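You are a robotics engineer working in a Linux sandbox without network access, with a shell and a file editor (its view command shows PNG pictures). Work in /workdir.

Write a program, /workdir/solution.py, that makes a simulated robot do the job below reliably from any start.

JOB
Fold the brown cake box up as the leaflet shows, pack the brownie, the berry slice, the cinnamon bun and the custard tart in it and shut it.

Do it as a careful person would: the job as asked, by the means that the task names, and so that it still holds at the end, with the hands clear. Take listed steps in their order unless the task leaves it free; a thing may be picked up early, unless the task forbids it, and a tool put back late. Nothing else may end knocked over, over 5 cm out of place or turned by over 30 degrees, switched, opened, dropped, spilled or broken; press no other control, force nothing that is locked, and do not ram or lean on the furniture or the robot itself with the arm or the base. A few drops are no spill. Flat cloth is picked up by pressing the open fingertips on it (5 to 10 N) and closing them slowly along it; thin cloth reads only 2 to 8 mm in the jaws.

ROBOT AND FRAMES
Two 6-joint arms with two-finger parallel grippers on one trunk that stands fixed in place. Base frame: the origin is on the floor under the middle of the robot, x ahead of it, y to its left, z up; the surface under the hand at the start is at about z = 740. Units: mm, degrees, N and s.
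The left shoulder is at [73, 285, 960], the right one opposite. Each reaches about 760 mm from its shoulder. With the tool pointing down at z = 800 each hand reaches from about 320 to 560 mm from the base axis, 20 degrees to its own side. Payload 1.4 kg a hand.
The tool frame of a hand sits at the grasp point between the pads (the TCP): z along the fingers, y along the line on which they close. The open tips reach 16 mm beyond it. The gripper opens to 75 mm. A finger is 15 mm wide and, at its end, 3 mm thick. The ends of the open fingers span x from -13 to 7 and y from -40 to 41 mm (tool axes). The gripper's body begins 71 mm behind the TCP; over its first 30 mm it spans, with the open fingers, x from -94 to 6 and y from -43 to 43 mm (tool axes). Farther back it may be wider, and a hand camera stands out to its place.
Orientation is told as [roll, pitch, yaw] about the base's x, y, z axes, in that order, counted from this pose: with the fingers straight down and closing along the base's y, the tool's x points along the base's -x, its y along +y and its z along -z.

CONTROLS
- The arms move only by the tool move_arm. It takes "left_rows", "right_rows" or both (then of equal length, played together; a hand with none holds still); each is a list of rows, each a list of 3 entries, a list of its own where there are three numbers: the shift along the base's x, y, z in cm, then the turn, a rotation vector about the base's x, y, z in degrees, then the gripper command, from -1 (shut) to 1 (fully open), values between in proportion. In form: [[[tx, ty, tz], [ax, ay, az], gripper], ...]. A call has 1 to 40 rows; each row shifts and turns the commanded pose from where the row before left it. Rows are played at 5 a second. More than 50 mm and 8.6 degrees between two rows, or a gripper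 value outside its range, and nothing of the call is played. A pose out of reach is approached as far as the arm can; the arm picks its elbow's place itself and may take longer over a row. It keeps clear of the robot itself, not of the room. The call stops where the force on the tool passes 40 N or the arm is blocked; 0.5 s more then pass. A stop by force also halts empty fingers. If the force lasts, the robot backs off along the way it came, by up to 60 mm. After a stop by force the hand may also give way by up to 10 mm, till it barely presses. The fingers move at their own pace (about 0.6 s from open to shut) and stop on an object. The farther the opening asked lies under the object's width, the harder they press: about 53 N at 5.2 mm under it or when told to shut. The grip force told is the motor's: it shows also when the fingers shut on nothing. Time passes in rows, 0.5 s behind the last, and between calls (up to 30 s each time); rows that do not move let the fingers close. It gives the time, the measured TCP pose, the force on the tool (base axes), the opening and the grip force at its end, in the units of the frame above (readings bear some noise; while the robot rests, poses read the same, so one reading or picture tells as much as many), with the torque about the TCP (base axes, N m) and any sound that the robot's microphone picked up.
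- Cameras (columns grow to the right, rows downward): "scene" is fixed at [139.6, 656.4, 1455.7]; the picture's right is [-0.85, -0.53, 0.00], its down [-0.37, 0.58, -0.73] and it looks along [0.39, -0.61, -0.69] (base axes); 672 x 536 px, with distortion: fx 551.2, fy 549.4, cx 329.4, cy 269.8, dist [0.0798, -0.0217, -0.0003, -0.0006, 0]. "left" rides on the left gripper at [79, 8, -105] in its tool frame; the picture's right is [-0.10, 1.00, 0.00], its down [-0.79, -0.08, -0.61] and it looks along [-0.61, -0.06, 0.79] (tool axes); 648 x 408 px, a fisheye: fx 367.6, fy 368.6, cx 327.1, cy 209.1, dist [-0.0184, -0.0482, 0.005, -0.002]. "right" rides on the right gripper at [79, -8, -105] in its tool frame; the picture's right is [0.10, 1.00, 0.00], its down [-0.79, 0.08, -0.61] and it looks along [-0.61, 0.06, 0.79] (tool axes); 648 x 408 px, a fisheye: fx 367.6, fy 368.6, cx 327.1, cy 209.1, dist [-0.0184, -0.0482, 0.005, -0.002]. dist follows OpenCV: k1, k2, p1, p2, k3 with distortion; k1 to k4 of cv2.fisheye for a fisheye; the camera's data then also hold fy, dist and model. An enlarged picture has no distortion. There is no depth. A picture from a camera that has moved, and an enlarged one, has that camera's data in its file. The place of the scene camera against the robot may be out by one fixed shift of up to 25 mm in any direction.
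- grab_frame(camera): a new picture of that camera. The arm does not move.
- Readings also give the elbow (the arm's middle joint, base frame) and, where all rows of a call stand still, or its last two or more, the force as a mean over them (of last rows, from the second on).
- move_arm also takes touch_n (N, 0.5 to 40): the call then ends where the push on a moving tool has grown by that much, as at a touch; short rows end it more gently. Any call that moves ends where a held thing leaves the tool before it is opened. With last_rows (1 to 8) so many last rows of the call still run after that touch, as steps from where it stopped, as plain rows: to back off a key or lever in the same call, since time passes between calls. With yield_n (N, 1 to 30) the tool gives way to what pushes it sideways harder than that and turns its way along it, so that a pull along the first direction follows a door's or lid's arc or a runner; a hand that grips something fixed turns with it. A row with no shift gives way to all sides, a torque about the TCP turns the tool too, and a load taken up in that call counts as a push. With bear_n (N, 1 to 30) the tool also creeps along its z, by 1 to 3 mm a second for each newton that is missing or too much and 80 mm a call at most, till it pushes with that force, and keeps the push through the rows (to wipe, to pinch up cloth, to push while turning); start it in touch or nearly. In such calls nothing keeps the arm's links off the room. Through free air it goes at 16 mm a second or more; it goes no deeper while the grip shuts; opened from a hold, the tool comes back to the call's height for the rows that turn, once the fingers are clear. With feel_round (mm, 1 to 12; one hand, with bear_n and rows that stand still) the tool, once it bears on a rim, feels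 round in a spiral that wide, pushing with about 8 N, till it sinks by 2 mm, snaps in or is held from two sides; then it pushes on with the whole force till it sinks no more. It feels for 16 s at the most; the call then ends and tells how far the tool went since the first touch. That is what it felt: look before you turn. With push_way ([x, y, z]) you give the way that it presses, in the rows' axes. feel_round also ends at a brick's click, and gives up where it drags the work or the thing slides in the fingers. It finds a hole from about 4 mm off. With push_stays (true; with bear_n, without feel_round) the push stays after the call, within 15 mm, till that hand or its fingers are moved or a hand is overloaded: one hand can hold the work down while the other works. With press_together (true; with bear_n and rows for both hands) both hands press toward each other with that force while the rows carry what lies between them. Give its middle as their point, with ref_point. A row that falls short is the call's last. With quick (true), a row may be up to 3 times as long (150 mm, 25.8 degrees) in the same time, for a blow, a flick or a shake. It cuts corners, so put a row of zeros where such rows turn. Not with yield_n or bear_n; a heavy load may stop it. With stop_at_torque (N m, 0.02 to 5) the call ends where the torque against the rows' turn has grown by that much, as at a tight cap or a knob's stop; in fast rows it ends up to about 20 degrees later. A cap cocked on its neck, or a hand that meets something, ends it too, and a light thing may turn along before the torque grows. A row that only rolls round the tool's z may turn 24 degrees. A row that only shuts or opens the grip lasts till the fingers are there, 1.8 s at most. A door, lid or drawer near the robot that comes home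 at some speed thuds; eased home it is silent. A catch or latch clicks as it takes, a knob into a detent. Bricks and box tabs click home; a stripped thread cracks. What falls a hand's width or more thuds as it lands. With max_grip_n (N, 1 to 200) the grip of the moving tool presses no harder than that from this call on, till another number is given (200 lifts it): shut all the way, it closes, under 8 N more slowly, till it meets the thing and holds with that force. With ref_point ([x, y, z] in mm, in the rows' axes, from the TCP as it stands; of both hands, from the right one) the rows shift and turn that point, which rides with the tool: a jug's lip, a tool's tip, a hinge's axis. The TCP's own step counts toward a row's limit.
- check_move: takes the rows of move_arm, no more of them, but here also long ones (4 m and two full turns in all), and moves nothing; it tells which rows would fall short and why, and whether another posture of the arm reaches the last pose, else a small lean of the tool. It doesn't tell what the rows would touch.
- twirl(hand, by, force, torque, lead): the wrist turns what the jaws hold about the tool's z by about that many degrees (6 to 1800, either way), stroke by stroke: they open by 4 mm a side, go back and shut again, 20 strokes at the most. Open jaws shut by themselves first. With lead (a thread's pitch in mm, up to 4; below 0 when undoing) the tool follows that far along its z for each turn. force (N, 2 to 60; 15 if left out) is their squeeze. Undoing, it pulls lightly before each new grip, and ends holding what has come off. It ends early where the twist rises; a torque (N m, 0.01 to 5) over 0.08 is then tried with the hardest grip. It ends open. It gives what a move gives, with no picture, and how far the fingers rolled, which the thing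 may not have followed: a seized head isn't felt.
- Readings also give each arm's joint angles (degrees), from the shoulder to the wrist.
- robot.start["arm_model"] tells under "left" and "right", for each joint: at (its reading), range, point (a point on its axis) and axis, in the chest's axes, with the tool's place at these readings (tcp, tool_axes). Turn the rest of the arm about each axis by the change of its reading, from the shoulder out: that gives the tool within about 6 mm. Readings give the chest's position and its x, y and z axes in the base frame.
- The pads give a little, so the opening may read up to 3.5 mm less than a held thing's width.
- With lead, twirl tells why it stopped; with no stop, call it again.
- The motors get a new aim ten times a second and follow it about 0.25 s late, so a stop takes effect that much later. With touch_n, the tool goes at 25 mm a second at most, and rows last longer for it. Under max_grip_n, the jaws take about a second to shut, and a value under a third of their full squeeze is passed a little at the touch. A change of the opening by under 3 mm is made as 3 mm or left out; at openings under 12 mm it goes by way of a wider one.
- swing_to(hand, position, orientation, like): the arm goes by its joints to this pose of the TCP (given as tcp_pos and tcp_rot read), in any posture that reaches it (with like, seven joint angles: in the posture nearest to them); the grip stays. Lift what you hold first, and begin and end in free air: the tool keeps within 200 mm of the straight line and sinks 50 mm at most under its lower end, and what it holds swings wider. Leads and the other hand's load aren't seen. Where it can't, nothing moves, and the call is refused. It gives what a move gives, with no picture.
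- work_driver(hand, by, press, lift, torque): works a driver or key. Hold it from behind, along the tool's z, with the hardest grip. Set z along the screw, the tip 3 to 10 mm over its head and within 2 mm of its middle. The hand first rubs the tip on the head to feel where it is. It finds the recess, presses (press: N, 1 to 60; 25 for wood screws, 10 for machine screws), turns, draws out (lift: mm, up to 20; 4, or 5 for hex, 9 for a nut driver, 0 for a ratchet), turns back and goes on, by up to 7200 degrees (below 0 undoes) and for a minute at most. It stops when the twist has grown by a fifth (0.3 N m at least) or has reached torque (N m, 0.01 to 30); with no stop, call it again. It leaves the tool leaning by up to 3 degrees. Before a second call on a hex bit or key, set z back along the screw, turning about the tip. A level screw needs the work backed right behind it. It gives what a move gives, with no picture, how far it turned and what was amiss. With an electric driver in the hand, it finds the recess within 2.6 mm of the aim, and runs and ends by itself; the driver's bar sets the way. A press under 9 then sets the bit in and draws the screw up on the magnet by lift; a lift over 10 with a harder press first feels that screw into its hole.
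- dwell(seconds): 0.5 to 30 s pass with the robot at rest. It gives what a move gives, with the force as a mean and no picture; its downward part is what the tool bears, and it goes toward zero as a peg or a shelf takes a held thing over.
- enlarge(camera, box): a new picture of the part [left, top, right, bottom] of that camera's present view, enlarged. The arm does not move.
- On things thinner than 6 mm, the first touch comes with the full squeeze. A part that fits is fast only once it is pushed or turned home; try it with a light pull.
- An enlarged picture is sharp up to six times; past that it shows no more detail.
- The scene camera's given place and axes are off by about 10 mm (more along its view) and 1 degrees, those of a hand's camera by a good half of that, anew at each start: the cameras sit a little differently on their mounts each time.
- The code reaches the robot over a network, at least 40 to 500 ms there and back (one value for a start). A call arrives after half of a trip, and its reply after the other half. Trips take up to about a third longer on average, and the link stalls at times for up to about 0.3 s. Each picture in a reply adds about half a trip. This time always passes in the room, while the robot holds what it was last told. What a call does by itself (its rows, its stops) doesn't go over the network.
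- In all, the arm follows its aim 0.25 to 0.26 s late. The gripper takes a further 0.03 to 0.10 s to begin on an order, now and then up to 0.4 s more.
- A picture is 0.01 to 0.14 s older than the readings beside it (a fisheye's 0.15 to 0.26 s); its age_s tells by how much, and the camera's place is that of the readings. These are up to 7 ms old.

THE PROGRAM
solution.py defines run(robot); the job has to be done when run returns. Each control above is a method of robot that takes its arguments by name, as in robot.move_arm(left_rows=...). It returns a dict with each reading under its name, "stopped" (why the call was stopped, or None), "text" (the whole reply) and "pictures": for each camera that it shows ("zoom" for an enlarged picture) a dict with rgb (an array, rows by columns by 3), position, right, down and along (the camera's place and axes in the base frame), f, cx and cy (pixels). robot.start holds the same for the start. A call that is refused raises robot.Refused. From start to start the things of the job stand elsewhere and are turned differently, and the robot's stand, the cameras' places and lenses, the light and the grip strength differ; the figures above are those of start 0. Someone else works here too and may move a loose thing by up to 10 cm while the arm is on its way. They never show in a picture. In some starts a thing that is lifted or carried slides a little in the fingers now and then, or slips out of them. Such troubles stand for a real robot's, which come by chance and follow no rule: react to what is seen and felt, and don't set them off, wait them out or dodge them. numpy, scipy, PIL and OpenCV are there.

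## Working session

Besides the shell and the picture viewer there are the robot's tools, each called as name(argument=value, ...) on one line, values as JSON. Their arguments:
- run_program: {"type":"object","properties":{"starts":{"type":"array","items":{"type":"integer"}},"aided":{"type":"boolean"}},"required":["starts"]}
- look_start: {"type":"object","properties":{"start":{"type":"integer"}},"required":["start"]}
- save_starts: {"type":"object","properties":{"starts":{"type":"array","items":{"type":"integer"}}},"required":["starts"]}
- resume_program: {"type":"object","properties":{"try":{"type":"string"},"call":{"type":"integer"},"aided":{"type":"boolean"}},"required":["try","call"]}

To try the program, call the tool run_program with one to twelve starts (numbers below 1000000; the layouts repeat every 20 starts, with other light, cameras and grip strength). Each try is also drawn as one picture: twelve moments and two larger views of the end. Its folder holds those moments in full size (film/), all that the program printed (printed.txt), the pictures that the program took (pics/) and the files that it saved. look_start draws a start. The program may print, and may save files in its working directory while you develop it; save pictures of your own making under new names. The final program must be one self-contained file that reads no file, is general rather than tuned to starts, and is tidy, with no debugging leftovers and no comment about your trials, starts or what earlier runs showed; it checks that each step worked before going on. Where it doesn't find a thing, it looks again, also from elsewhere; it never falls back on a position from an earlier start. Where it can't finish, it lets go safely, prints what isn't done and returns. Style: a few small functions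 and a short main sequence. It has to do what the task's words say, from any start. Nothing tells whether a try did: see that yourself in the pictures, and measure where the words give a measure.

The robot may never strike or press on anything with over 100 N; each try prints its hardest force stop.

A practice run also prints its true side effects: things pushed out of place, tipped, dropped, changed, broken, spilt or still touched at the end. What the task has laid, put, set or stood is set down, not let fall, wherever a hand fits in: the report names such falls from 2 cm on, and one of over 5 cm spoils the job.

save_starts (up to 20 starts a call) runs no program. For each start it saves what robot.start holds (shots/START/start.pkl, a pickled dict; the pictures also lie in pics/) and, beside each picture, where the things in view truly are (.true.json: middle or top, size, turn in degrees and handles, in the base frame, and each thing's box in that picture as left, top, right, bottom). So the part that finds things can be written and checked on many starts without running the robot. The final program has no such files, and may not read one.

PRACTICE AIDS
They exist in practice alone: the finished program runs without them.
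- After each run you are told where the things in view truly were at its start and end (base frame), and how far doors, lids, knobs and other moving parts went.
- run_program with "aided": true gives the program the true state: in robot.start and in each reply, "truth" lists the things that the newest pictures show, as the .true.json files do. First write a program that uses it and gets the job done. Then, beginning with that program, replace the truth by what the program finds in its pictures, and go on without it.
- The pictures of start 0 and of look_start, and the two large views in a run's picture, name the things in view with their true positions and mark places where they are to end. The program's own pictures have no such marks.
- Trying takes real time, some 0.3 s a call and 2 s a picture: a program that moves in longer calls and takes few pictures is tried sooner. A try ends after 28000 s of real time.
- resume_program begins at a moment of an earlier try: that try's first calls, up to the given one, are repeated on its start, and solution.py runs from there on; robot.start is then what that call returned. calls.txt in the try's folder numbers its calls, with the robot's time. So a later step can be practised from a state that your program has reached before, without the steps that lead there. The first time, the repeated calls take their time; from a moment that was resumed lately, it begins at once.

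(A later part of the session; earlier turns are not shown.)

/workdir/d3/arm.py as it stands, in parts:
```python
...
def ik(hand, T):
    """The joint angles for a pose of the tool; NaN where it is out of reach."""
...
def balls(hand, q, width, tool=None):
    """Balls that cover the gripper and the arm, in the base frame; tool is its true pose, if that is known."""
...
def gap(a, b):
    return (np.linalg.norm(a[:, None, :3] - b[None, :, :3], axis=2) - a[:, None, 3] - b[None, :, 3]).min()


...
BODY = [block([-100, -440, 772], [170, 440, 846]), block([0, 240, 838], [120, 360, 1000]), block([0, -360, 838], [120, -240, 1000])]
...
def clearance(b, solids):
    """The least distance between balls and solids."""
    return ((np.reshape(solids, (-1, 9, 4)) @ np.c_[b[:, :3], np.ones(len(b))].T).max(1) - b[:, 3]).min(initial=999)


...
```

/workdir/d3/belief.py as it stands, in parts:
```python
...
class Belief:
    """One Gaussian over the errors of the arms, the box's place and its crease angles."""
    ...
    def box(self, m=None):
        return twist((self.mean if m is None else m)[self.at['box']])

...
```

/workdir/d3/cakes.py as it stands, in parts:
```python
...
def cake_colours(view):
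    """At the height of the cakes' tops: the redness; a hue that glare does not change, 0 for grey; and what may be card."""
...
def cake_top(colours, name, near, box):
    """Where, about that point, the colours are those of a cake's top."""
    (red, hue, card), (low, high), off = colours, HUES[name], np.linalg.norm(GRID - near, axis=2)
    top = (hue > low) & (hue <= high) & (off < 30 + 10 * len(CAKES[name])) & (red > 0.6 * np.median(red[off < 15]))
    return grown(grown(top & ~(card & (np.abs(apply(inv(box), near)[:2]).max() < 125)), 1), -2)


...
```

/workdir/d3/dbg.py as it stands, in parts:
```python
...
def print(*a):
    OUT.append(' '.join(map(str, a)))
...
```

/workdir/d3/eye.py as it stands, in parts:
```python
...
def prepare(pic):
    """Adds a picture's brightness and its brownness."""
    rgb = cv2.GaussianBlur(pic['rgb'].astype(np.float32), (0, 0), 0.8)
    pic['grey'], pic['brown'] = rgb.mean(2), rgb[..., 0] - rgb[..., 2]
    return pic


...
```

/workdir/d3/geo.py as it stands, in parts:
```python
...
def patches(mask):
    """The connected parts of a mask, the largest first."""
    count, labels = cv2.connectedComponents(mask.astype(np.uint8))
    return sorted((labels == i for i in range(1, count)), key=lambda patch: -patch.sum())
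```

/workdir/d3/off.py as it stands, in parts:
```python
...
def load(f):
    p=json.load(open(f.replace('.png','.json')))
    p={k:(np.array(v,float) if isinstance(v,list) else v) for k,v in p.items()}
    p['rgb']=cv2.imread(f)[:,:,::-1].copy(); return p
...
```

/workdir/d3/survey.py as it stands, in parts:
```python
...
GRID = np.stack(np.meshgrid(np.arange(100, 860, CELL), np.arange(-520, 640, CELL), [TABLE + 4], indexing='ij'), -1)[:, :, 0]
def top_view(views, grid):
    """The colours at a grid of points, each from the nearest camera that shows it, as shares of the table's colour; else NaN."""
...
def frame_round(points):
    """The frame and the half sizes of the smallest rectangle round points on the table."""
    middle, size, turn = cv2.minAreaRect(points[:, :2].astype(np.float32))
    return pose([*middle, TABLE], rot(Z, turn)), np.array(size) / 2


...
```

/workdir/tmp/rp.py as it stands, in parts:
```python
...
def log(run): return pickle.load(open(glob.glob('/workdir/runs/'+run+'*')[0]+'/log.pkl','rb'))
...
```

View /tmp/m.jpg

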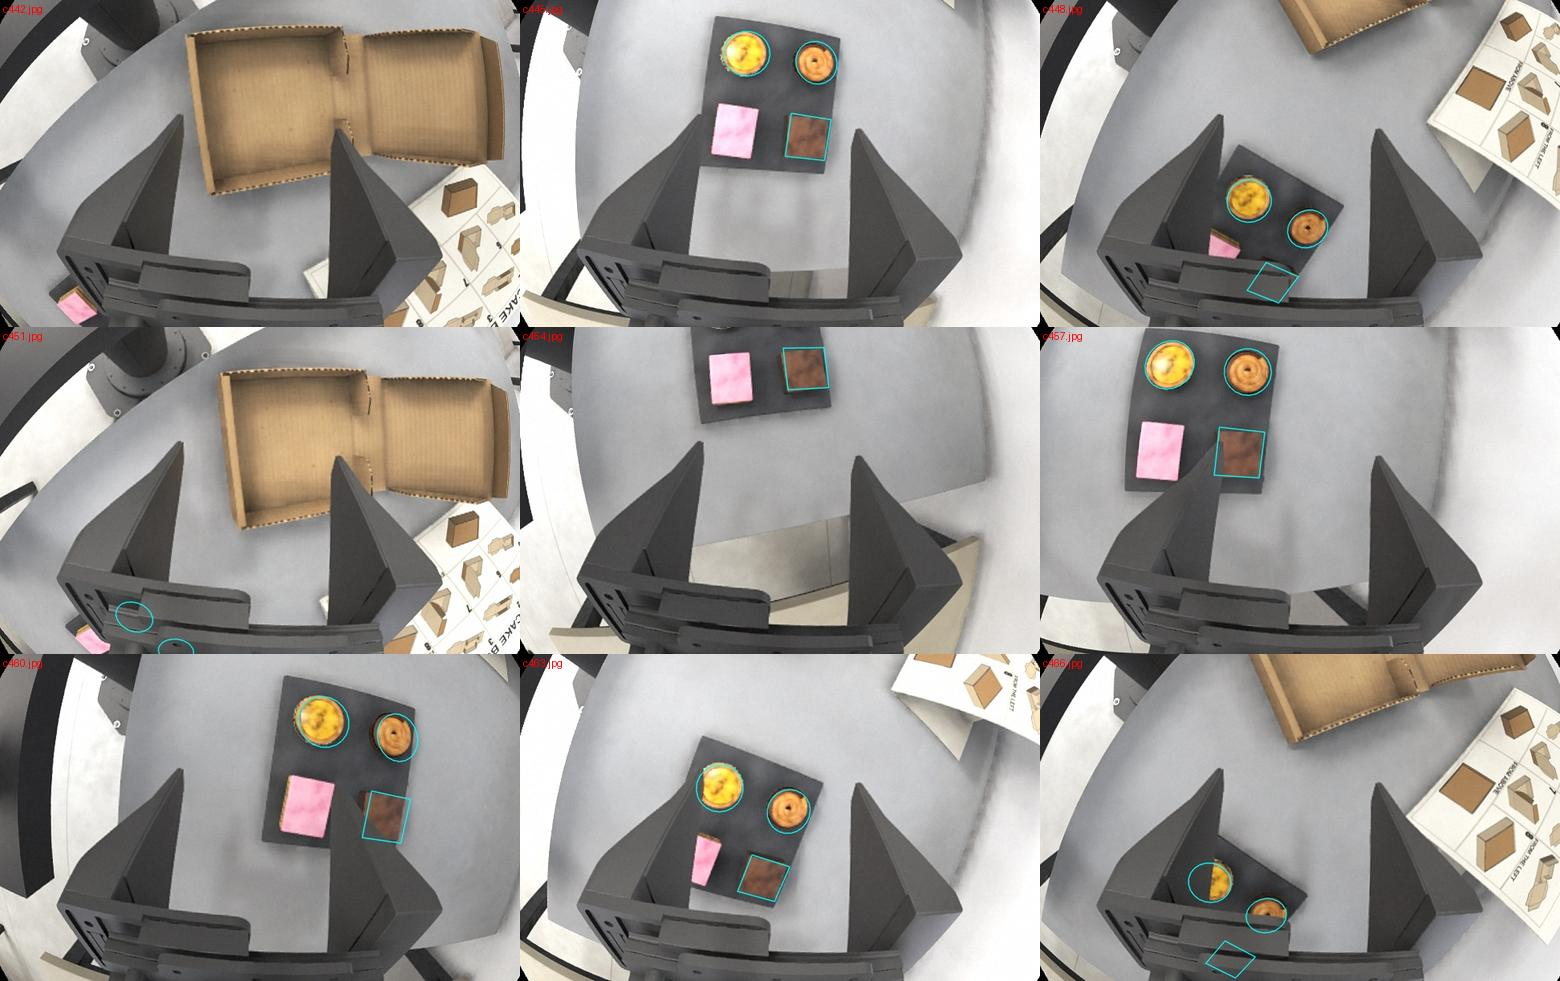

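```bash
cd /workdir; cat tmp/c5.py tmp/c7.py tmp/c8.py; cat d3/eye.py; cat d3/survey.py | head -80
```

```text
exec(open("/workdir/tmp/c2.py").read().rsplit("if __name__",1)[0])
data=[]
for d in sorted(glob.glob('/workdir/runs/0[678]*')):
    try: L=pickle.load(open(d+'/log.pkl','rb'))
    except Exception: continue
    mean=None; n=0
    for k,e in enumerate(L):
        if 'pic' in e: mean=e['mean']
        if 'cakes' in e and 'true' in e and mean is not None and n<22:
            n+=1; data.append((d.split('/')[-1],k,e['views'][-1],{c:e['true'][c] for c in CAKES if c in e['true']},mean,e['true'].get('box')))
print(len(data),sorted({d[0] for d in data}))
pickle.dump(data,open('/workdir/tmp/cakedata.pkl','wb'))
exec(open("/workdir/tmp/c2.py").read().rsplit("if __name__",1)[0])
data=pickle.load(open('/workdir/tmp/cakedata.pkl','rb')); S={}; miss=[]
for i,(run,k,(p,c,cam),true,mean,tb) in enumerate(data):
    v=(prepare({**p,'clear':np.unpackbits(c)[:408*648].reshape(408,648)>0}),cam); b=Belief(); b.mean=mean; box=b.box()
    new={n:f for s,n,f in find_cakes(v,box)}; col=cake_colours(v)
    for n,t in true.items():
        P=np.array(t['centre'],float); inb=np.abs(apply(inv(box),P)[:2]).max()<90
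        if inb: P[:2]+=box[:2,3]-tb['centre'][:2]
        s=unit(P-cam[:3,3]); vis=np.isfinite(col[0][np.linalg.norm(GRID[...,:2]-P[:2],axis=2)<30]).all()
        h=unit(s*[1,1,0]); R=np.array([h,np.cross(Z,h)]); C=pose([*P[:2],FOOT],rot(Z,t['yaw']))
        f=lambda x: np.full(2,np.nan) if x is None else R@x
        E=[f(new[n][:3,3]-P if n in new else None)]+[f(cake_shift(v,n,pose(d@R)@C,box)) if vis and s[2]<-.45 else f(None) for d in np.array([[0,0],[25,0],[-25,0],[0,20]])]
        if vis and s[2]<-.45: S.setdefault((n[:3],'box' if inb else 'low' if s[2]>-.72 else 'top'),[]).append(E)
        if vis and s[2]<-.45 and (not np.abs(E[1]).max()<14 or n not in new and s[2]<-.74) or np.abs(E[0]).max()>15: miss.append((i,run,k,n[:3],'box'*int(inb),round(s[2],2),*[e.round() for e in E[:2]]))
for k in sorted(S): a=np.array(S[k]); print(*k,len(a),*['| %d %s±%s'%(np.isfinite(a[:,j,0]).sum(),np.nanmean(a[:,j],0).round(),np.nanstd(a[:,j],0).round()) for j in range(5)])
for m in miss[:40]: print(*m)
exec(open("/workdir/tmp/c2.py").read().rsplit("if __name__",1)[0])
data=pickle.load(open('/workdir/tmp/cakedata.pkl','rb')); ims=[]
for i in map(int,sys.argv[1:]):
    run,k,(p,c,cam),true,mean,tb=data[i]
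    v=({**p,'clear':np.unpackbits(c)[:408*648].reshape(408,648)>0},cam); b=Belief(); b.mean=mean; box=b.box()
    red,hue,card=cake_colours(v); lab=np.where(hue<.1,4,np.where(card,5,np.digitize(hue,[.37,.57,1])*-1+3)); lab=np.array([1,0,2,3,4,5])[lab]
    uv=project(p,apply(inv(cam),GRID+24*Z)); im=p['rgb'].copy(); im2=im//2
    ok=np.isfinite(red)
    for (x,y),l in zip(uv[ok],lab[ok]):
        if l<4: cv2.circle(im2,(int(x),int(y)),2,PAL[l].tolist(),-1)
    ims.append(np.hstack([im[:300,100:560],im2[:300,100:560]]))
    if tb: print(i,box[:2,3].round(),tb['centre'])
sheet(ims,2,'/workdir/tmp/m.jpg')


# ---------------------------------------------------------------- seeing

FINGER = [np.array([[6, 22.3, -46], [6.3, 17.8, -36], [5.3, 7.75, -9], [6.4, 2.8, 14]]), np.array([[6.5, 2, 15.3], [6.5, 0.8, 15.3]]),
          np.array([[4.5, 0, 16], [-5, 0, 16], [-18, 0.1, 2], [-37.3, 1.3, -20]])]


def prepare(pic):
    """Adds a picture's brightness and its brownness."""
    rgb = cv2.GaussianBlur(pic['rgb'].astype(np.float32), (0, 0), 0.8)
    pic['grey'], pic['brown'] = rgb.mean(2), rgb[..., 0] - rgb[..., 2]
    return pic


def finger_outline(width):
    parts = [along(line, step) for line, step in zip(FINGER, (3, 0.3, 2.5))]
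    P, ways = np.vstack([p[0] for p in parts]) + [0, width / 2, 0], np.vstack([p[1] for p in parts])
    return np.vstack([P, P * [1, -1, 1]]), np.vstack([-ways, ways * [1, -1, 1]])


def solve(residuals, x, information, rounds=2, soft=1.0):
    """Robust Gauss-Newton steps on residuals(x), with x expected near zero; gives x and its information."""
    for _ in range(rounds):
        r = residuals(x)
        J = np.column_stack([(residuals(x + d) - r) * 100 for d in np.eye(len(x)) / 100])
        step = np.zeros(len(x))
        for _ in range(6):
            w = 1 / (1 + ((r + J @ step) / soft)**2)
            H = J.T * w @ J * GRAIN / soft**2 + information
            step = -np.linalg.solve(H, J.T @ (w * r) * GRAIN / soft**2 + information @ x)
        x = x + step
    return x, H


GRAIN = 0.3


def camera_in_hand(pic, mount, width):
    """Where the camera truly sits in the tool's frame, from the fingers' outline."""
    P, ways = finger_outline(width)

    def seen(x):
        T = inv(mount @ twist(x))
        return image_normals(pic, apply(T, P), ways @ T[:3, :3].T)

    n = seen(np.zeros(6))[1]
    shifts = np.stack(np.meshgrid(*[np.arange(-21, 22, 1.5)] * 3), -1).reshape(-1, 3)
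    uv, light = project(pic, apply(inv(mount), P[::2]) - shifts[:, None]), np.log(cv2.GaussianBlur(pic['grey'], (0, 0), 1.5) + 10)
    contrast = np.clip(sample(light, uv + 3 * n[::2]) - sample(light, uv - 3 * n[::2]), -0.5, 0.5).sum(1)
    x = np.r_[shifts[contrast.argmax()], 0, 0, 0]
    for reach in (6, 4, 3):
        (uv, n), s = seen(x), np.arange(-reach - 1, reach + 2.0)
        profile = sample(pic['grey'], uv[:, None] + s[:, None] * n[:, None])
        offset, height = best_step(profile[:, 2:] - profile[:, :-2], s[1:-1])
        goal, good = uv + offset[:, None] * n, height > 8
        x, _ = solve(lambda x: ((seen(x)[0] - goal) * n).sum(1)[good], x, np.diag(1 / np.array([8, 8, 8, 0.4, 0.4, 0.4])**2), soft=reach / 10)
    return mount @ twist(x)


def hide_robot(pic, mount, width, body):
    """Marks what the camera's own gripper and the rest of the robot, balls in the camera's axes, leave clear of a picture."""
    covered = np.ones(pic['grey'].shape, np.uint8)
    cv2.circle(covered, (round(pic['cx']), round(pic['cy'])), round(0.94 * pic['f']), 0, -1)
    for *middle, radius in body:
        if middle[2] > radius:
            cv2.circle(covered, project(pic, np.array(middle)).astype(int).tolist(), int(pic['f'] * radius / np.linalg.norm(middle)), 1, -1)
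    finger = np.vstack([FINGER[0], FINGER[2], [[-80, 0, -68], [7, 0, -72], [7, 25, -72], [7, 25, -58]]]) + [0, width / 2, 0]
    palm = np.array([[x, y, z] for x, z in ((9, -66), (9, -100), (-90, -70)) for y in np.linspace(-45, 45, 7)])
    for part in (finger, finger * [1, -1, 1], palm):
        cv2.fillConvexPoly(covered, cv2.convexHull(project(pic, apply(inv(mount), part)).astype(np.int32)), 1)
    pic['clear'] = ~grown(covered, 3)


def find_edges(pic, places, reach, skip):
    """Looks across each of the box's expected edges for the real one: index, pixel found, normal; and those sought."""
    i, uv, n, outline = visible_edges(pic, places)
    use = (outline | (reach <= 7)) & ~owned_by(skip)[i]
    i, uv, n, outline = i[use], uv[use], n[use], outline[use]
    if not len(i):
        return i, uv, n, i
    s = np.arange(-reach - 3, reach + 4.0)
    at = uv[:, None] + s[:, None] * n[:, None]
    grey, brown = (sum(sample(pic[k], at + d * n[:, None, ::-1] * [1, -1]) for d in (-1.5, 0, 1.5)) / 3 for k in ('grey', 'brown'))
    tint, before, after = brown / (grey + 10), slice(0, -6), slice(6, None)
    drop = (brown[:, 2:-4] - brown[:, 4:-2]) * (tint[:, before] > 0.25) * (tint[:, after] < 0.25) * (grey[:, after] > 0.5 * grey[:, before])
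    change = np.abs(grey[:, 2:-4] - grey[:, 4:-2]) * (tint[:, before] > 0.25) * (tint[:, after] > 0.25)
    offset, height = best_step(np.where(outline[:, None], drop, change), s[3:-3])
    goal = uv + offset[:, None] * n
    good = (height > 5) & (sample(pic['clear'].astype(np.float32), goal)[:] > 0.9)
    return i[good], goal[good], n[good], i


# ---------------------------------------------------------------- the table

CELL = 3.0
GRID = np.stack(np.meshgrid(np.arange(100, 860, CELL), np.arange(-520, 640, CELL), [TABLE + 4], indexing='ij'), -1)[:, :, 0]


def top_view(views, grid):
    """The colours at a grid of points, each from the nearest camera that shows it, as shares of the table's colour; else NaN."""
    colours, nearest = np.full(grid.shape, np.nan), np.full(grid.shape[:2], np.inf)
    for pic, camera in views:
        P = apply(inv(camera), grid)
        far, uv = np.linalg.norm(P, axis=2), project(pic, P)
        seen = (sample(np.pad(pic['clear'], 1).astype(np.float32), uv + 1) > 0.99) & (P[..., 2] > 0.6 * far)
        rgb = sample(pic['rgb'].astype(np.float32), uv) + 5
        plain = rgb[seen & (np.ptp(rgb, axis=2) < 0.2 * rgb.mean(2)) & (far < 1.3 * far[seen].min(initial=999) + 20)]
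        if len(plain) > 200:
            use = seen & (far < nearest)
            colours[use], nearest[use] = rgb[use] / np.median(plain[plain[:, 1] >= np.percentile(plain[:, 1], 35)], axis=0), far[use]
    return colours


def frame_round(points):
    """The frame and the half sizes of the smallest rectangle round points on the table."""
    middle, size, turn = cv2.minAreaRect(points[:, :2].astype(np.float32))
    return pose([*middle, TABLE], rot(Z, turn)), np.array(size) / 2


def leaflet_in(P):
    """The leaflet as a solid: it leans back from the straight edge that it shows to the robot."""
    ways = [rot(Z, a) @ X for a in range(-50, 51)]
    way = max(ways, key=lambda way: np.sum(P @ way < np.percentile(P @ way, 1) + 15))
    frame = pose(TABLE * Z + (np.percentile(P @ way, 1) - 5) * way, np.column_stack([way, np.cross(Z, way), Z]))
    x, y, _ = apply(inv(frame), P).T
    return block([0, y[x < 30].min() - 15, -50], [150, y[x < 30].max() + 15, 290], frame @ pose(R=rot(Y, 15)))


def table_edge_in(light, bare, start):
    """The x, toward the robot from start, where the brightness first changes all along y."""
    change = cv2.dilate(np.nan_to_num(np.abs(light[2:] - light[:-2])), np.ones((5, 1), np.uint8))
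    counted, x = (bare & grown(np.isfinite(light), -2))[1:-1], GRID[1:-1, 0, 0]
    share = ((change > 0.07) & counted).sum(1) / (counted.sum(1) + 40)
    return x[(x < start) & (share > 0.5)].max(initial=GRID[0, 0, 0]) - 5


def furnish(rig, views):
    """Finds the leaflet, the slate and the table's edge in pictures of the table."""
    colours, box = top_view(views, GRID), rig.belief.box()
    light, warmth = np.log(colours.mean(2)), np.log(colours[..., 0] / colours[..., 2])
    local = np.dstack([apply(inv(box), GRID)[..., :2], np.ones(light.shape + (2,))])
    blank = np.any([(local @ planes.T).max(2) < 12 for planes, _, _ in SHAPES.values()], axis=0)
    vivid, dark = grown((np.ptp(colours, axis=2) > 0.3 * colours.max(2)) & ~blank, -2), (light < -0.45) & ~blank
    slates = [p for p in patches(grown(grown(dark | grown(vivid, 3), -4), 4)) if 1500 < p.sum() < 7000 and (p & dark).sum() > 0.3 * p.sum()]
    if not slates:
        raise Trouble('the slate is not found')
    slate = max(slates, key=lambda p: (p & vivid).sum())
    rig.slate, half = frame_round(GRID[slate])
    rig.food = [block([*-half, 0], [*half, 9], rig.slate), block([*(12 - half), 0], [*(half - 12), 35], rig.slate)]
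    paper = grown(grown((light + 4 * warmth > 0.22) & ~blank & ~grown(slate, 5) & (GRID[..., 0] > box[0, 3]), -5), 5)
    paper = max(patches(paper), key=lambda p: (p & vivid).sum(), default=paper)
    if paper.sum() > 500:
        rig.leaflet = [leaflet_in(GRID[paper])]
    rig.table_edge = table_edge_in(light, ~blank & ~grown(slate, 3), box[0, 3] - 40)
    return colours, slate, paper  # DEBUG


def table_views(rig):
    """Goes over the table with the hand cameras; gives each picture with its camera's pose, and whether it showed the box."""
    for hand, x, y, turn in (('left', 370, 260, -90), ('left', 370, 450, -90), ('left', 370, 80, -90), ('right', 370, -80, -75), ('right', 400, -280, 0)):
        if hand not in rig.busy:
            park(rig, OTHER[hand])
            travel(rig, hand, ik(hand, pose([x, y, TABLE + 225], rot(Z, turn) @ DOWN)), 75)
            found = rig.look(hand, shifted=0, spans=(0, 130) if rig.belief.spread('box')[0] < 50 else (250,))
            yield rig.view, found


def survey(rig):
    rig.look('left', spans=(250,))
    views, found = zip(*table_views(rig))
```

```bash
cd /workdir; cat tmp/c2.py | head -20; cat > tmp/c9.py <<'E'
exec(open("/workdir/tmp/c2.py").read().rsplit("if __name__",1)[0])
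L=pickle.load(open('/workdir/runs/086_start67/log.pkl','rb'))
for k in (445,457,460):
    e=L[k]; mean=[x for x in L[:k] if 'pic' in x][-1]['mean']; p,c,cam=e['views'][-1]
    v=(prepare({**p,'clear':np.unpackbits(c)[:408*648].reshape(408,648)>0}),cam); b=Belief(); b.mean=mean; box=b.box()
    red,hue,card=col=cake_colours(v); P=np.array(e['true']['berry slice']['centre'],float)
    m=np.linalg.norm(GRID[...,:2]-P[:2],axis=2)<18
    rgb=top_view([v],GRID+24*Z); print(k,rgb[m].mean(0).round(2).tolist(),np.percentile(hue[m],[5,25,50,75,95]).round(2).tolist(),card[m].mean())
    share=cv2.blur(((hue>1)&~card).astype(float),(13,13)); near=GRID[np.unravel_index(share.argmax(),share.shape)]; print(share.max(),near,P)
    top=cake_top(col,'berry slice',near,box); print(top.sum(), frame_round(GRID[patches(top)[0]])[1]*2+9 if top.any() else None)
E
python3 tmp/c9.py
```

```text
import os; os.environ['MODS']='geo arm blank eye belief rig core survey carry sides flaps front lid cakes'
exec(open('/workdir/tmp/rp.py').read().split("if __name__")[0])
LAST={}
def noted_cakes(views,labels,cakes): LAST['labels']=labels
def views_of(e): return [({**prepare(dict(p)),'clear':np.unpackbits(c)[:408*648].reshape(408,648)>0},cam) for p,c,cam in e['views']]
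PAL=np.array([[120,60,40],[255,120,200],[255,130,0],[255,255,0],[120,120,120],[200,180,140]],np.uint8)
def show(e):
    v=views_of(e); cakes=find_cakes(v); col=np.nan_to_num(top_view(v,GRID+24*Z))
    a=np.clip(col*150,0,255).astype(np.uint8); b=PAL[LAST['labels']]
    im=np.hstack([x[40:200,70:260][::-1,::-1] for x in (a,b)])
    return cv2.resize(im,None,fx=2.4,fy=2.4,interpolation=cv2.INTER_NEAREST),cakes
if __name__=='__main__':
    L=log(sys.argv[1]); ks=[k for k,e in enumerate(L) if 'cakes' in e]; print([(k,len(L[k]['cakes'])) for k in ks][:30])
    ims=[]
    for k in map(int,sys.argv[2:]):
        im,c=show(L[k]); print(k,list(c)); ims+=[np.hstack([cv2.resize(L[k]['views'][-1][0]['rgb'],(610,384)),im])]
    if ims: sheet(ims,1,'/workdir/tmp/m.jpg')
445 [1.2, 1.02, 1.13] [1.4, 1.4, 2.07, 2.59, 3.08] 0.0
1.0 [ 166. -472.  744.] [ 445. -317.  759.]
548 [102.  72.]
457 [1.37, 1.09, 1.2] [1.53, 1.6, 1.66, 1.78, 2.01] 0.0
1.0 [ 442. -331.  744.] [ 445. -317.  759.]
236 [60. 48.]
460 [1.38, 0.99, 1.1] [1.35, 1.38, 1.39, 1.41, 1.44] 0.0
1.0 [ 160. -265.  744.] [ 445. -317.  759.]
519 [99. 69.]
```

```bash
cd /workdir; cat d3/arm.py | head -75; cat > tmp/q1.py <<'E'
import pickle,numpy as np
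L=pickle.load(open('/workdir/runs/086_start67/log.pkl','rb'))
for k,e in enumerate(L):
    r=e['r']
    if 1095<r['clock']<1120 and 'cmd' in e and e['cmd']: print(k,r['clock'],r['right_joint angles'],r['right_tcp_pos'],e['cmd']['right'][:3,3].round(), [l for l in r['text'].split('\n') if 'reach' in l])
E
python3 tmp/q1.py; cat runs/086_start51/trace.txt | cut -c1-220 | sed -n '/mark d/,$p'
```

```text
# ---------------------------------------------------------------- the arms

SIDE = {'left': 1, 'right': -1}
OTHER = {'left': 'right', 'right': 'left'}
LOW, HIGH = np.array([-148, -88, 2, -88, 2, -118.0]), np.array([173, 118, 175, 88, 178, 118.0])
STIFFNESS = np.array([4000, 6000, 6000, 350, 330, 200.0])  # N mm a degree
UPPER, FORE, CRANK, WRIST = 264.0, 245.0, 60.0, 74.0
TCP = np.array([44.0, 0, 166.3])


def chain(hand, q):
    """The tool's pose, and a point and the axis of each joint."""
    s, q = SIDE[hand], np.radians(q)
    e = np.array([np.cos(q[0]), -s * np.sin(q[0]), 0])
    n, foot = np.array([-e[1], e[0], 0]), np.array([60.0, 300.0 * s, 960.0])
    upper, fore, crank, d, up = (np.sin(a) * e + np.cos(a) * Z for a in (q[1], q[1] + q[2], q[1] + q[2] - np.pi / 2, q[1:4].sum(), q[1:4].sum() - np.pi / 2))
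    shoulder = foot + 20 * e
    elbow = shoulder + UPPER * upper
    wrist = elbow + FORE * fore + CRANK * crank
    centre, b = wrist + WRIST * d, s * (q[4] - np.pi / 2)
    z = np.cos(b) * d + np.sin(b) * n
    y0 = np.cos(b) * n - np.sin(b) * d
    y, x = np.cos(q[5]) * y0 - s * np.sin(q[5]) * up, -np.cos(q[5]) * up - s * np.sin(q[5]) * y0
    R = np.column_stack([x, y, z])
    return pose(centre + R @ TCP, R), np.array([foot, shoulder, elbow, wrist, centre, centre]), np.array([-s * Z, n, n, n, s * up, -s * z])


def fk(hand, q):
    return chain(hand, q)[0]


def ik(hand, T):
    """The joint angles for a pose of the tool; NaN where it is out of reach."""
    s, R = SIDE[hand], T[:3, :3]
    w = T[:3, 3] - R @ TCP - [60, 300 * s, 960]
    turn = np.arctan2(w[1], w[0])
    e, n = np.array([np.cos(turn), np.sin(turn), 0]), np.array([-np.sin(turn), np.cos(turn), 0])
    pitch, b = np.arctan2(-R[2, 2], R[:, 2] @ e), np.arcsin(np.clip(R[:, 2] @ n, -1, 1))
    pitch += 2 * np.pi * (pitch < -2)
    d, up = np.cos(pitch) * e - np.sin(pitch) * Z, np.sin(pitch) * e + np.cos(pitch) * Z
    r, h = (w - WRIST * d) @ e - 20, w[2] - WRIST * d[2]
    far, fore = np.hypot(r, h), np.hypot(FORE, CRANK)
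    if not 30 < far < UPPER + fore - 1:
        return np.full(6, np.nan)
    a1 = np.arctan2(h, r) + np.arccos((UPPER**2 + far**2 - fore**2) / (2 * UPPER * far))
    a2 = np.arctan2(h - UPPER * np.sin(a1), r - UPPER * np.cos(a1)) - np.arctan2(CRANK, FORE)
    roll = np.arctan2(R[:, 1] @ up, R[:, 1] @ (np.cos(b) * n - np.sin(b) * d))
    return np.degrees([-s * turn, np.pi / 2 - a1, a1 - a2, pitch + a2, np.pi / 2 + s * b, -s * roll])


def torques(hand, q, force, at):
    """Joint torques (N mm) for a force at a point of the tool."""
    T, points, axes = chain(hand, q)
    return np.cross(axes, apply(T, at) - points) @ force


def hand_balls(hand, width):
    """Balls (x, y, z, radius) that cover the gripper, in the tool's frame."""
    finger = np.array([[0, 1.5, 12, 5], [-6, 2.5, 0, 9], [-8, 4, -18, 12], [-6, 9, -40, 14], [-30, 7, -38, 13], [-8, 11, -60, 16], [-38, 10, -60, 15], [-70, 8, -64, 14]])
    half = np.vstack([finger + [0, width / 2, 0, 0], [[x, 28, -88, 24] for x in (-12, -45, -78)]])
    middle = [[-44, 0, z, 33] for z in (-115, -145, -170)] + [[-88, 0, -115, 22], [79, 8 * SIDE[hand], -108, 22], [45, 0, -125, 12], [12, 0, -135, 12]]
    return np.vstack([half, half * [1, -1, 1, 1], middle])


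def balls(hand, q, width, tool=None):
    """Balls that cover the gripper and the arm, in the base frame; tool is its true pose, if that is known."""
    T, (_, shoulder, elbow, wrist, centre, _), axes = chain(hand, q)
    b, up = hand_balls(hand, width), SIDE[hand] * axes[4]
    b[:, :3] = apply(T if tool is None else tool, b[:, :3])
    links = [centre + 45 * up, (centre + wrist) / 2 + 25 * up, *np.linspace(wrist, elbow, 6), *np.linspace(elbow, shoulder, 5)[1:4]]
    return np.vstack([b, np.c_[links, [36, 34, 40] + [42] * 8]])


452 1096.3 [-32.3, 26.2, 0.0, 81.1, 71.6, 60.1, 69.9] [442.0, -401.2, 983.4] [ 441. -404.  984.] []
455 1098.7 [-17.6, 30.1, 0.0, 80.0, 56.7, 56.3, 70.9] [510.5, -309.7, 973.3] [ 512. -308.  971.] []
458 1101.0 [-19.5, 21.7, 0.0, 97.6, 71.5, 64.3, 67.6] [384.2, -299.3, 938.4] [ 384. -302.  939.] []
461 1103.6 [-3.5, 28.4, 0.0, 77.5, 72.6, 60.5, 69.7] [454.0, -205.9, 984.1] [ 455. -206.  985.] []
464 1106.0 [14.2, 28.8, 0.0, 77.0, 72.9, 60.1, 69.8] [407.3, -89.8, 984.0] [408. -89. 985.] []
467 1109.5 [11.1, 30.2, 0.0, 62.2, 87.5, 60.2, 66.9] [413.1, -110.9, 1039.3] [ 413. -114. 1062.] ['right hand out of reach, approached as far as the arm can: row 9 (row 9: joint 4 at its end (1 is at the shoulder); short by 8.0 mm and 0.0 degrees)']
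468 1111.7 [32.3, 44.2, 0.0, 62.6, 70.7, 59.8, 72.3] [377.5, 42.4, 938.7] [379.  44. 936.] []
471 1115.9 [-18.3, 24.6, 0.0, 84.0, 70.5, 60.5, 69.6] [447.5, -303.8, 980.2] [ 447. -306.  984.] []
474 1118.6 [6.8, 23.4, 0.0, 84.6, 71.1, 59.6, 68.6] [406.7, -138.2, 986.8] [ 408. -139.  984.] []
== mark d call 390 913s T[370 168 742 5.0 front=90 ear+-=90 rim=81 inner=98 ear--=90 side-=90]
  room 15 (30, -30, -1)
  place room 11 [370. 130.   5.]
  room 43 (0, 1, 20)
  lifted -2 103
     lid=43/43 
  lifted 86 33
     back=36/86 lid=49/48 
== mark e call 419 998s T[376 132 741 5.0 back=86 lid=48]
  place room 10 [430. 170.   8.]
  room 10 (135, 12, -15, 0, 1)
  rolled 128 w2.7 [ 1. -1. -0.]
     back=28/35 tuck=0/-16 wing-=68/64 
  room 10 (0, 1)
  squeezed 172 w5.4
  ! 1071 ["left hand out of reach: row 1 (row 1: the arm can't take that pose from this posture; short by 0.0 mm and 4.0 degrees)"]
     back=27/35 lid=46/49 tuck=2/-11 wing-=98/98 
  place room 11 [355. 115.  30.]
  room 39 (135, 12, 0, 0, -1)
  rolled 134 w2.0 [-3. -1. -2.]
     tuck=-3/-11 wing+=71/70 
  room 49 (0, -1)
  squeezed 172 w4.8
     back=21/25 tuck=-11/-12 wing+=84/98 
  squeezed 172 w8.2
     wing+=98/102 
  place room 12 [400. 170.   0.]
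  room 38 (28, 40, -1)
  rolled 117 w2.0 [-0.  1. -1.]
     inner=98/94 back=16/26 lid=42/42 tuck=60/61 
== mark f call 497 1241s T[398 176 741 0.0 rim=87 inner=94 back=26 wing+=102 lid=42 wing-=98 tuck=61]
  place room 12 [390.  80. -25.]
  ! 1252 ["right hand out of reach: row 17 (row 17: the arm would meet the robot's body; short by 5.0 mm and 2.0 degrees)"]
CRASH Trouble('the right hand ran into something') [('pack_cakes', 1717), ('shift_box', 1488), ('take_box', 1472), ('slide', 1120), ('follow', 810)] T[398 109 744 -21.0 tilt2 back=15]
```

```bash
cd /workdir; sed -n 75,100p d3/arm.py; grep -n "^46[0-9] \|^ *46[0-9]" runs/086_start67/calls.txt | cut -c1-200 | head; cat > tmp/q1.py <<'E'
import os; os.environ['MODS']='geo arm blank eye belief rig core survey carry sides flaps front lid cakes'
exec(open('/workdir/tmp/rp.py').read().split("if __name__")[0])
L=pickle.load(open('/workdir/runs/086_start67/log.pkl','rb'))
for k in (464,467,468):
    e=L[k]; print(k, ik('right',e['cmd']['right']), e['r']['right_joint angles'])
print(L[467]['r']['text'])
E
python3 tmp/q1.py; cat d3/lid.py d3/close.py
```

```text
def gap(a, b):
    return (np.linalg.norm(a[:, None, :3] - b[None, :, :3], axis=2) - a[:, None, 3] - b[None, :, 3]).min()


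def block(low, high, T=np.eye(4)):
    """A block as a solid: nine bounding planes."""
    return np.vstack([np.c_[np.eye(3), np.negative(high)], np.c_[-np.eye(3), low]])[np.arange(9) % 6] @ inv(T)


BODY = [block([-100, -440, 772], [170, 440, 846]), block([0, 240, 838], [120, 360, 1000]), block([0, -360, 838], [120, -240, 1000])]
CHEST = np.array([[x, y, 825, 22] for x in range(0, 151, 25) for y in range(-425, 426, 25)])


def clearance(b, solids):
    """The least distance between balls and solids."""
    return ((np.reshape(solids, (-1, 9, 4)) @ np.c_[b[:, :3], np.ones(len(b))].T).max(1) - b[:, 3]).min(initial=999)


def in_range(q):
    return np.clip(q, LOW + 1, HIGH - 1)


def margin(q):
    """Degrees to the nearest end of a joint's range; the tool's roll may fall a little short."""
    return np.nan_to_num((np.minimum(q - LOW, HIGH - q) + [0, 0, 0, 0, 0, 2]).min(), nan=-99)
460:460 1111.7 s move_arm
461:461 1112.1 s grab_frame
462:462 1115.9 s move_arm
463:463 1116.2 s grab_frame
464:464 1118.6 s move_arm
465:465 1119.0 s grab_frame
466:466 1121.5 s move_arm
467:467 1121.9 s grab_frame
468:468 1126.3 s move_arm
469:469 1126.7 s grab_frame
464 [14.24 28.94 76.67 73.02 60.14 69.83] [14.2, 28.8, 0.0, 77.0, 72.9, 60.1, 69.8]
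467 [10.62 32.47 53.4  94.97 60.1  65.66] [11.1, 30.2, 0.0, 62.2, 87.5, 60.2, 66.9]
468 [32.43 44.7  62.27 70.45 60.07 72.76] [32.3, 44.2, 0.0, 62.6, 70.7, 59.8, 72.3]
clock: 1109.5
left_tcp_pos: [250.6, 559.4, 960.7]
left_tcp_rot: [-0.1, -0.3, 49.4]
left_ft_force: [-1.7, -1.0, 0.0]
left_moment: [0.0, -0.04, 0.0]
left_width: 74.9
left_gripper_force: 0.1
left_joint angles: [-53.2, 20.5, 0.0, 84.7, 74.6, 89.9, -3.8]
left_elbow: [126.9, 390.0, 1207.0]
right_tcp_pos: [413.1, -110.9, 1039.3]
right_tcp_rot: [12.7, 27.2, -52.7]
right_ft_force: [1.4, 0.1, -0.7]
right_moment: [0.04, -0.01, -0.03]
right_width: 74.5
right_gripper_force: 0.1
right_joint angles: [11.1, 30.2, 0.0, 62.2, 87.5, 60.2, 66.9]
right_elbow: [210.0, -270.9, 1188.0]
right hand out of reach, approached as far as the arm can: row 9 (row 9: joint 4 at its end (1 is at the shoulder); short by 8.0 mm and 0.0 degrees)
right joints allow a turn about the tool's z of: [50.0, 0.0]
chest position: [-0.0, 0.1, 960.2]
chest axes: [[1.0, 0.0, 0.0], [0.0, 1.0, 0.0], [0.0, 0.0, 1.0]]
stops so far: 1, the hardest at 44 N


# ---------------------------------------------------------------- the lid

LIFT_LID = [[(305, 80, 0, -35), (300, 9, 0, -35)], [(252, 9, 0, -35)],
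            [(x, z, 0, -35) for x, z in ((236, 18), (222, 65), (191, 110), (150, 146), (108, 167), (65, 176), (15, 176), (-18, 171))],
            [(40, 175, 0, -35), (130, 170, 0, -35), (220, 130, 0, -40)]]
LIFT_BACK = [[(265, 75, 0, -50), (200, 25, 0, -55)], [(36, 24, 0, -50)],
             [(*behind(a, 38), 0, tilt) for a, tilt in ((45, -50), (60, -45), (75, -38), (90, -32), (113, -30))], [(60, 50, 0, -35), (120, 110, 0, -35)]]


def grip_tracks(box, angles):
    """Takes the front wall from above."""
    for lean, u, c in product((30, 40), (0, -30), (-1, 1)):
        T = box @ tool_pose([u, -88, 22], rot(Y, -lean) @ -Z, c * X)
        yield (lean, u, c), [[(back(T, 75), 36), (T, 36)]]


def bear_down(rig):
    """The hand that holds the front wall presses the middle of the floor on the table."""
    T = rig.belief.box() @ rig.grasp
    at = apply(inv(rig.grasp), [0, -15, 0])
    rig.go('right', above(T, (rig.tool('right') - T)[2, 3]), force=-10 * Z, at=at, step=8)
    press(rig, 'right', T, -17 * Z, at)


def take_box(rig, usual, work):
    """The right hand takes the box by its front wall and slides it to a place with room by work(box)."""
    if 'right' not in rig.busy:
        rig.grip_key = choose(rig, 'right', grip_tracks)
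        follow(rig, 'right', approach(rig, 'right', grip_tracks, rig.grip_key)[0], step=20)
        pinch(rig, 'right')
        rig.busy.add('right')
    park(rig, 'left')
    rig.grasp = slide(rig, 'right', best_place(rig, usual, lambda box: min(work(box), holding(rig, box)[0]), 13))


def holding(rig, box):
    """(room, key, balls) of the right arm as it holds the box at this place."""
    return first_best(choices(rig, 'right', lambda *state: [(rig.grip_key, dict(grip_tracks(*state))[rig.grip_key])], PANELS, box), 0)


def hold_box(rig, steps, usual):
    """Holds the box down at a place where the left hand has room for these steps."""
    if 'right' not in rig.busy or work_room(rig, steps, None) < 8:
        take_box(rig, usual, partial(work_room, rig, steps))
        bear_down(rig)


def shift_box(rig, usual, work):
    take_box(rig, usual, work)
    withdraw(rig, 'right')


def work_room(rig, steps, box):
    arm = holding(rig, box)[2]
    return -np.inf if arm is None else min(roomiest(choices(rig, 'left', tracks, family('back'), box), arm)[0] for tracks in steps)


def lift(rig, crease, parts, attempt):
    """The right hand tips the lid off the table; the left fingertips go under it and sweep it up."""
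    belief, tracks = rig.belief, stances(rig, 'left', 'back', (0, -30), (20, 35, 5, -10), parts)
    hold_box(rig, [tracks], (390, 130, 5))
    come, under, sweep, leave = approach(rig, 'left', tracks, choose(rig, 'left', tracks, family('back')))
    rig.grasp = inv(belief.box()) @ rig.tool('right')
    follow(rig, 'left', come, step=20)
    follow(rig, 'right', [(belief.box() @ hinge([0, -93, 0], X, a) @ rig.grasp, 0) for a in (0, 6, 12)], -4 * Z, turn=3)
    follow(rig, 'left', under, step=12)
    follow(rig, 'right', [(belief.box() @ rig.grasp, 0)], -8 * Z, turn=3)
    bear_down(rig)
    belief.expect(crease, 35 if crease == 'lid' else 20, 15)
    belief.loosen('lid' if crease == 'back' else 'back', 6)
    follow(rig, 'left', sweep, step=12)
    print('  lifted %.0f %.0f' % (tang('back'), tang('lid')))  # DEBUG
    follow(rig, 'left', leave, step=20)


def fold_wing(rig, name, attempt):
    roll, fork = partial(roll_tracks, name, (135,)), partial(fork_tracks, name)
    flat = rig.belief.angles()[name] < (42, 61)[attempt % 2]
    hold_box(rig, [roll, fork] if flat else [fork], (430, 170, 0) if name[1] < 0 else (375, 140, 30))
    roll_flap(rig, name, roll) if flat else squeeze_flap(rig, name)


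def tuck_tracks(box, angles):
    """Pinches the tuck, and lowers the lid as it turns the tuck about its crease."""
    for low, lean, c in product((38, 28), (40, 20), (-1, 1)):
        def at(a, f):
            lowered = {'back': angles['back'] * (1 - f) + 3 * f, 'lid': angles['lid'] * (1 - f) + low * f, 'tuck': a}
            return box @ folded({**angles, **lowered})['tuck'] @ tool_pose([0, 329, 1.5], rot(Z, lean) @ -Y, c * X)

        now = angles['tuck'] + 15
        yield (low, lean, c), ([(back(at(now, 0), 70), 70), (at(now, 0), 70)], [(at(a, f), 0) for a, f in zip(np.linspace(now, 118, 10), np.linspace(0, 1, 10))],
                               [(at(a, f), 0) for a, f in zip(np.linspace(118, 62, 7), np.linspace(1, 0.2, 7))], [(at(62, 0.2), 40), (back(at(62, 0.2), 70), 40)])


def fold_tuck(rig, attempt):
    hold_box(rig, [tuck_tracks], (400, 170, 0))
    roll_flap(rig, 'tuck', tuck_tracks)


def raise_lid(rig):
    until(rig, 'raise the lid', past(rig, 'lid', 35), partial(lift, rig, 'lid', LIFT_LID))
    until(rig, 'raise the back wall', past(rig, 'back', 17), partial(lift, rig, 'back', LIFT_BACK))


def fold_lid_flaps(rig):
    for name in ('wing', -1), ('wing', 1):
        until(rig, 'fold a wing in', past(rig, name, 87), partial(fold_wing, rig, name), 7)
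    until(rig, 'fold the tuck in', past(rig, 'tuck', 50), partial(fold_tuck, rig))


# ---------------------------------------------------------------- shutting the box

SHUT_BACK = [[(150, 70, 0, -55, 1), (100, 10, 0, -55, 1)], [(40, 8, 0, -55, 1), (0, 40, 0, -55, 1)],
             [(85, 30, 75, -63, 1), (0, 39, 75, -63, 1), (-2, 41, 75, -26, 1), (3, 41, 75, -12, 1)]]
SHUT_FRONT = [[(45, 95, 0, -30), (25, 32, 0, -50)], [(3, 30, 0, -50), (45, 130, 0, -25), (-25, 72, 0, -35), (-30, 110, 0, -10), (-30, 56, 0, -10)]]


def shut_tracks(rig, hand):
    return stances(rig, hand, *(('back', (0,), (20, 35, 5, -10), SHUT_BACK) if hand == 'left' else ('front', (0,), (20, 35, 5), SHUT_FRONT)))


def shut_plan(rig, box=None):
    return roomiest_pair(*(choices(rig, hand, shut_tracks(rig, hand), families(('back', 'front')), box) for hand in SIDE))


def come_to(rig, hand, crease, key):
    follow(rig, hand, approach(rig, hand, shut_tracks(rig, hand), key)[0], step=20)
    rig.busy.add(hand)
    return Stance(rig, hand, rig.belief.box(), crease, *key)


def lower_lid(rig, left, right):
    """The left hand pushes the back wall up against the right fingertips: first shut, and then open, to tip the lid over the box."""
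    start = rig.belief.angles()['back'] - 4
    right.go(right.stop(3, 30, 0, -50, force=(-2, 0)))
    arc = [left.stop(*behind(a, r), 0, -55, 1, push * np.subtract(behind(a, 0, -1), (0, 1.5)))
           for a, r, push in ((start, 65, 0), (start, 46, 0), (max(start, 40), 44, 2), (60, 42, 3), (76, 41, 4), (98, 40, 6))]
    left.go(*arc, *arc[-2:1:-1], left.stop(85, 30, 0, -55, 1), step=7)
    TRACE[:] = ['   ']; trace(rig, left, right)  # DEBUG
    left.go(left.stop(*SHUT_BACK[2][0]), wait=3)
    for crease, angle, spread in (('back', 87, 3), ('lid', 72, 8), ('tuck', rig.belief.angles()['tuck'], 3)):
        rig.belief.expect(crease, angle, spread)
    left.go(*[left.stop(x, z, 75, -63, 1, (-push, 0)) for x, z, push in ((45, 34, 0), (20, 39, 3), (-2, 39, 6))], step=6)
    trace(rig, left, right)  # DEBUG
    left.go(left.stop(-2, 40, 75, -26, 1, (-6, 0)), step=8, turn=3)
    trace(rig, left, right)  # DEBUG
    left.go(left.stop(3, 41, 75, -26, 1), step=4)
    trace(rig, left, right); print(*TRACE)  # DEBUG
    right.go(right.stop(30, 30, 0, -50), right.stop(60, 70, 0, -40), right.stop(45, 130, 0, -25), step=15)
    if not rig.look('right', shifted=6):
        raise Trouble('the right hand does not see the box')
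    compare(rig.belief)  # DEBUG


def tuck_in(rig, left, right, deeper):
    """The right fingertips bend the tuck back, the left hand lowers it behind the front wall, and the right one presses the lid home."""
    TRACE[:] = ['   ']  # DEBUG
    slope = 180 - rig.belief.angles()['back'] - rig.belief.angles()['lid']
    high = 29 + 3 * slope
    right.go(right.stop(30, high + 12, 0, -35), right.stop(0, high + 8, 0, -35), step=10)
    for x, z, push, lower in ((-15, high + 2, 3, slope), (-25, high - 2, 5, slope), (-24, 68, 5, 11), (-20, 63, 4, 7), (10, 64, 0, 7), (20, 80, 0, 2)):
        rig.play({'right': [right.stop(x - deeper * (push > 3), z, 0, -35, force=(-push, 0))],
                  'left': [left.stop(3, 41, 75, slope - lower - 26, 1, (-push, 0))]}, step=5, turn=2)
        trace(rig, left, right)  # DEBUG
    left.go(left.stop(25, 70, 75, -25, 1), left.stop(60, 120, 75, -25, 1), step=10)
    right.go(right.stop(15, 110, 0, -20), right.stop(-30, 110, 0, -10), right.stop(-30, 90, 0, -10), step=12)
    for _ in range(2):
        rig.play({'right': [(rig.command['right'], 0)]}, wait=15, bear_n=10, push_way=[0, 0, -1])
        rig.command['right'] = rig.reading('right')
        trace(rig, left, right)  # DEBUG
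    print(*TRACE)  # DEBUG
    right.go(right.stop(-25, right.tip()[1] + 12, 0, -10), right.stop(-10, 130, 0, -10), step=5)


def shut_lid(rig, attempt):
    if shut_plan(rig)[0] < 10:
        shift_box(rig, (390, 130, 5), lambda box: shut_plan(rig, box)[0])
    keys = needs_room(shut_plan(rig))
    right, left = come_to(rig, 'right', 'front', keys[1]), come_to(rig, 'left', 'back', keys[0])
    likely = (('back', 48, 9), ('lid', 52, 9), ('tuck', 62, 6))
    try:
        lower_lid(rig, left, right)
        tuck_in(rig, *(Stance(rig, s.hand, rig.belief.box(), s.crease, 0, s.c, s.lean) for s in (left, right)), (0, 5, 9)[attempt % 3])
        likely = (('back', 75, 14), ('lid', 78, 14), ('tuck', 72, 5))
    finally:
        rig.busy.clear()
        for crease, angle, spread in likely:
            rig.belief.expect(crease, angle, spread)


def is_shut(rig):
    angles = rig.belief.angles()
    return past(rig, 'back', 80)() and past(rig, 'lid', 175 - angles['back'])()


def shut_box(rig):
    rig.food = [block([-95, -95, 0], [95, 95, 10], rig.slate)]
    until(rig, 'shut the lid', partial(is_shut, rig), partial(shut_lid, rig), 6)
```

```bash
cd /workdir; cat > tmp/q1.py <<'E'
import os; os.environ['MODS']='geo arm blank eye belief rig core survey carry sides flaps front lid cakes'
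exec(open('/workdir/tmp/rp.py').read().split("if __name__")[0])
import glob
for d in sorted(glob.glob('/workdir/runs/0[78]*')):
  try: L=pickle.load(open(d+'/log.pkl','rb'))
  except Exception: continue
  for k,e in enumerate(L):
    if "robot's body" in e['r']['text'] and e.get('cmd'):
        r=e['r']; h='right' if 'right hand out' in r['text'] else 'left'
        q=np.delete(r[h+'_joint angles'],2); b=balls(h,q,r[h+'_width']); qc=ik(h,e['cmd'][h]); bc=balls(h,qc,r[h+'_width'])
        c=[clearance(x[None],BODY) for x in b[:-3]]; cc=[clearance(x[None],BODY) for x in bc[:-3]]
        print(d[-11:],k,h,q,'now %.0f'%min(c),np.argmin(c),b[np.argmin(c)],'cmd %.0f'%min(cc),np.argmin(cc),qc, 'self %.0f'%gap(b[:-11][b[:-11,3]>12],b[-3:]))
E
python3 tmp/q1.py
```

```text
070_start11 115 left [ 25.1  21.9 164.4 -41.3  88.4  96.4] now 23 33 [ 185.08  241.41 1054.89   42.  ] cmd -12 26 [ 25.7   25.75 167.81 -38.62  90.46  94.03] self 117
070_start11 116 left [ 25.6  22.1 164.5 -41.4  88.9  96.6] now 22 26 [213.76  88.61 851.18  22.  ] cmd -14 26 [ 25.89  27.14 168.52 -41.13  90.61  94.09] self 117
083_start46 365 left [-31.8   1.7 151.4  41.7  55.9  49.7] now -2 7 [181.41 352.92 857.67  14.  ] cmd -12 5 [-31.41  22.55 154.97  16.67  55.75  50.17] self 69
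083_start46 382 left [-23.4  10.9 156.5  22.   54.3  58.6] now -6 5 [179.82 277.34 848.75  16.  ] cmd -7 5 [-23.57  21.33 157.4   10.8   54.26  58.08] self 94
083_start46 399 left [-22.8  11.  157.3  20.2  53.7  60.4] now -6 5 [180.18 273.87 847.38  16.  ] cmd -7 5 [-22.64  20.91 158.34   8.95  53.95  60.47] self 96
083_start57 297 right [ 32.9  18.7 148.8 -27.2  72.5  57.5] now -5 26 [186.95 -84.04 860.62  22.  ] cmd -8 26 [ 30.98  36.66 151.86 -53.78  66.94  59.99] self 164
083_start57 368 left [   2.    11.8  145.    33.2   56.8 -102.2] now 34 21 [227.6  228.38 900.2   24.  ] cmd 34 21 [   2.19   12.41  145.18   31.73   60.15 -101.63] self 121
085_start57 337 right [ 64.   46.6  78.8  48.7 116.2  73.4] now -0 26 [174.88 113.41 867.57  22.  ] cmd 1 26 [ 61.79  50.19  80.42  42.3  116.76  70.83] self 238
086_start51 499 right [ 59.8  43.2  95.6  32.7 125.1  76.9] now 15 26 [206.74  77.39 814.9   22.  ] cmd 1 26 [ 60.02  43.06  96.7   38.99 123.96  81.9 ] self 236
086_start70 492 right [ 61.6  38.6  95.5  39.4 123.4  86.3] now 1 26 [192.57  92.24 848.37  22.  ] cmd 24 26 [ 63.7   33.96  91.88  47.96 124.67  89.53] self 229
```

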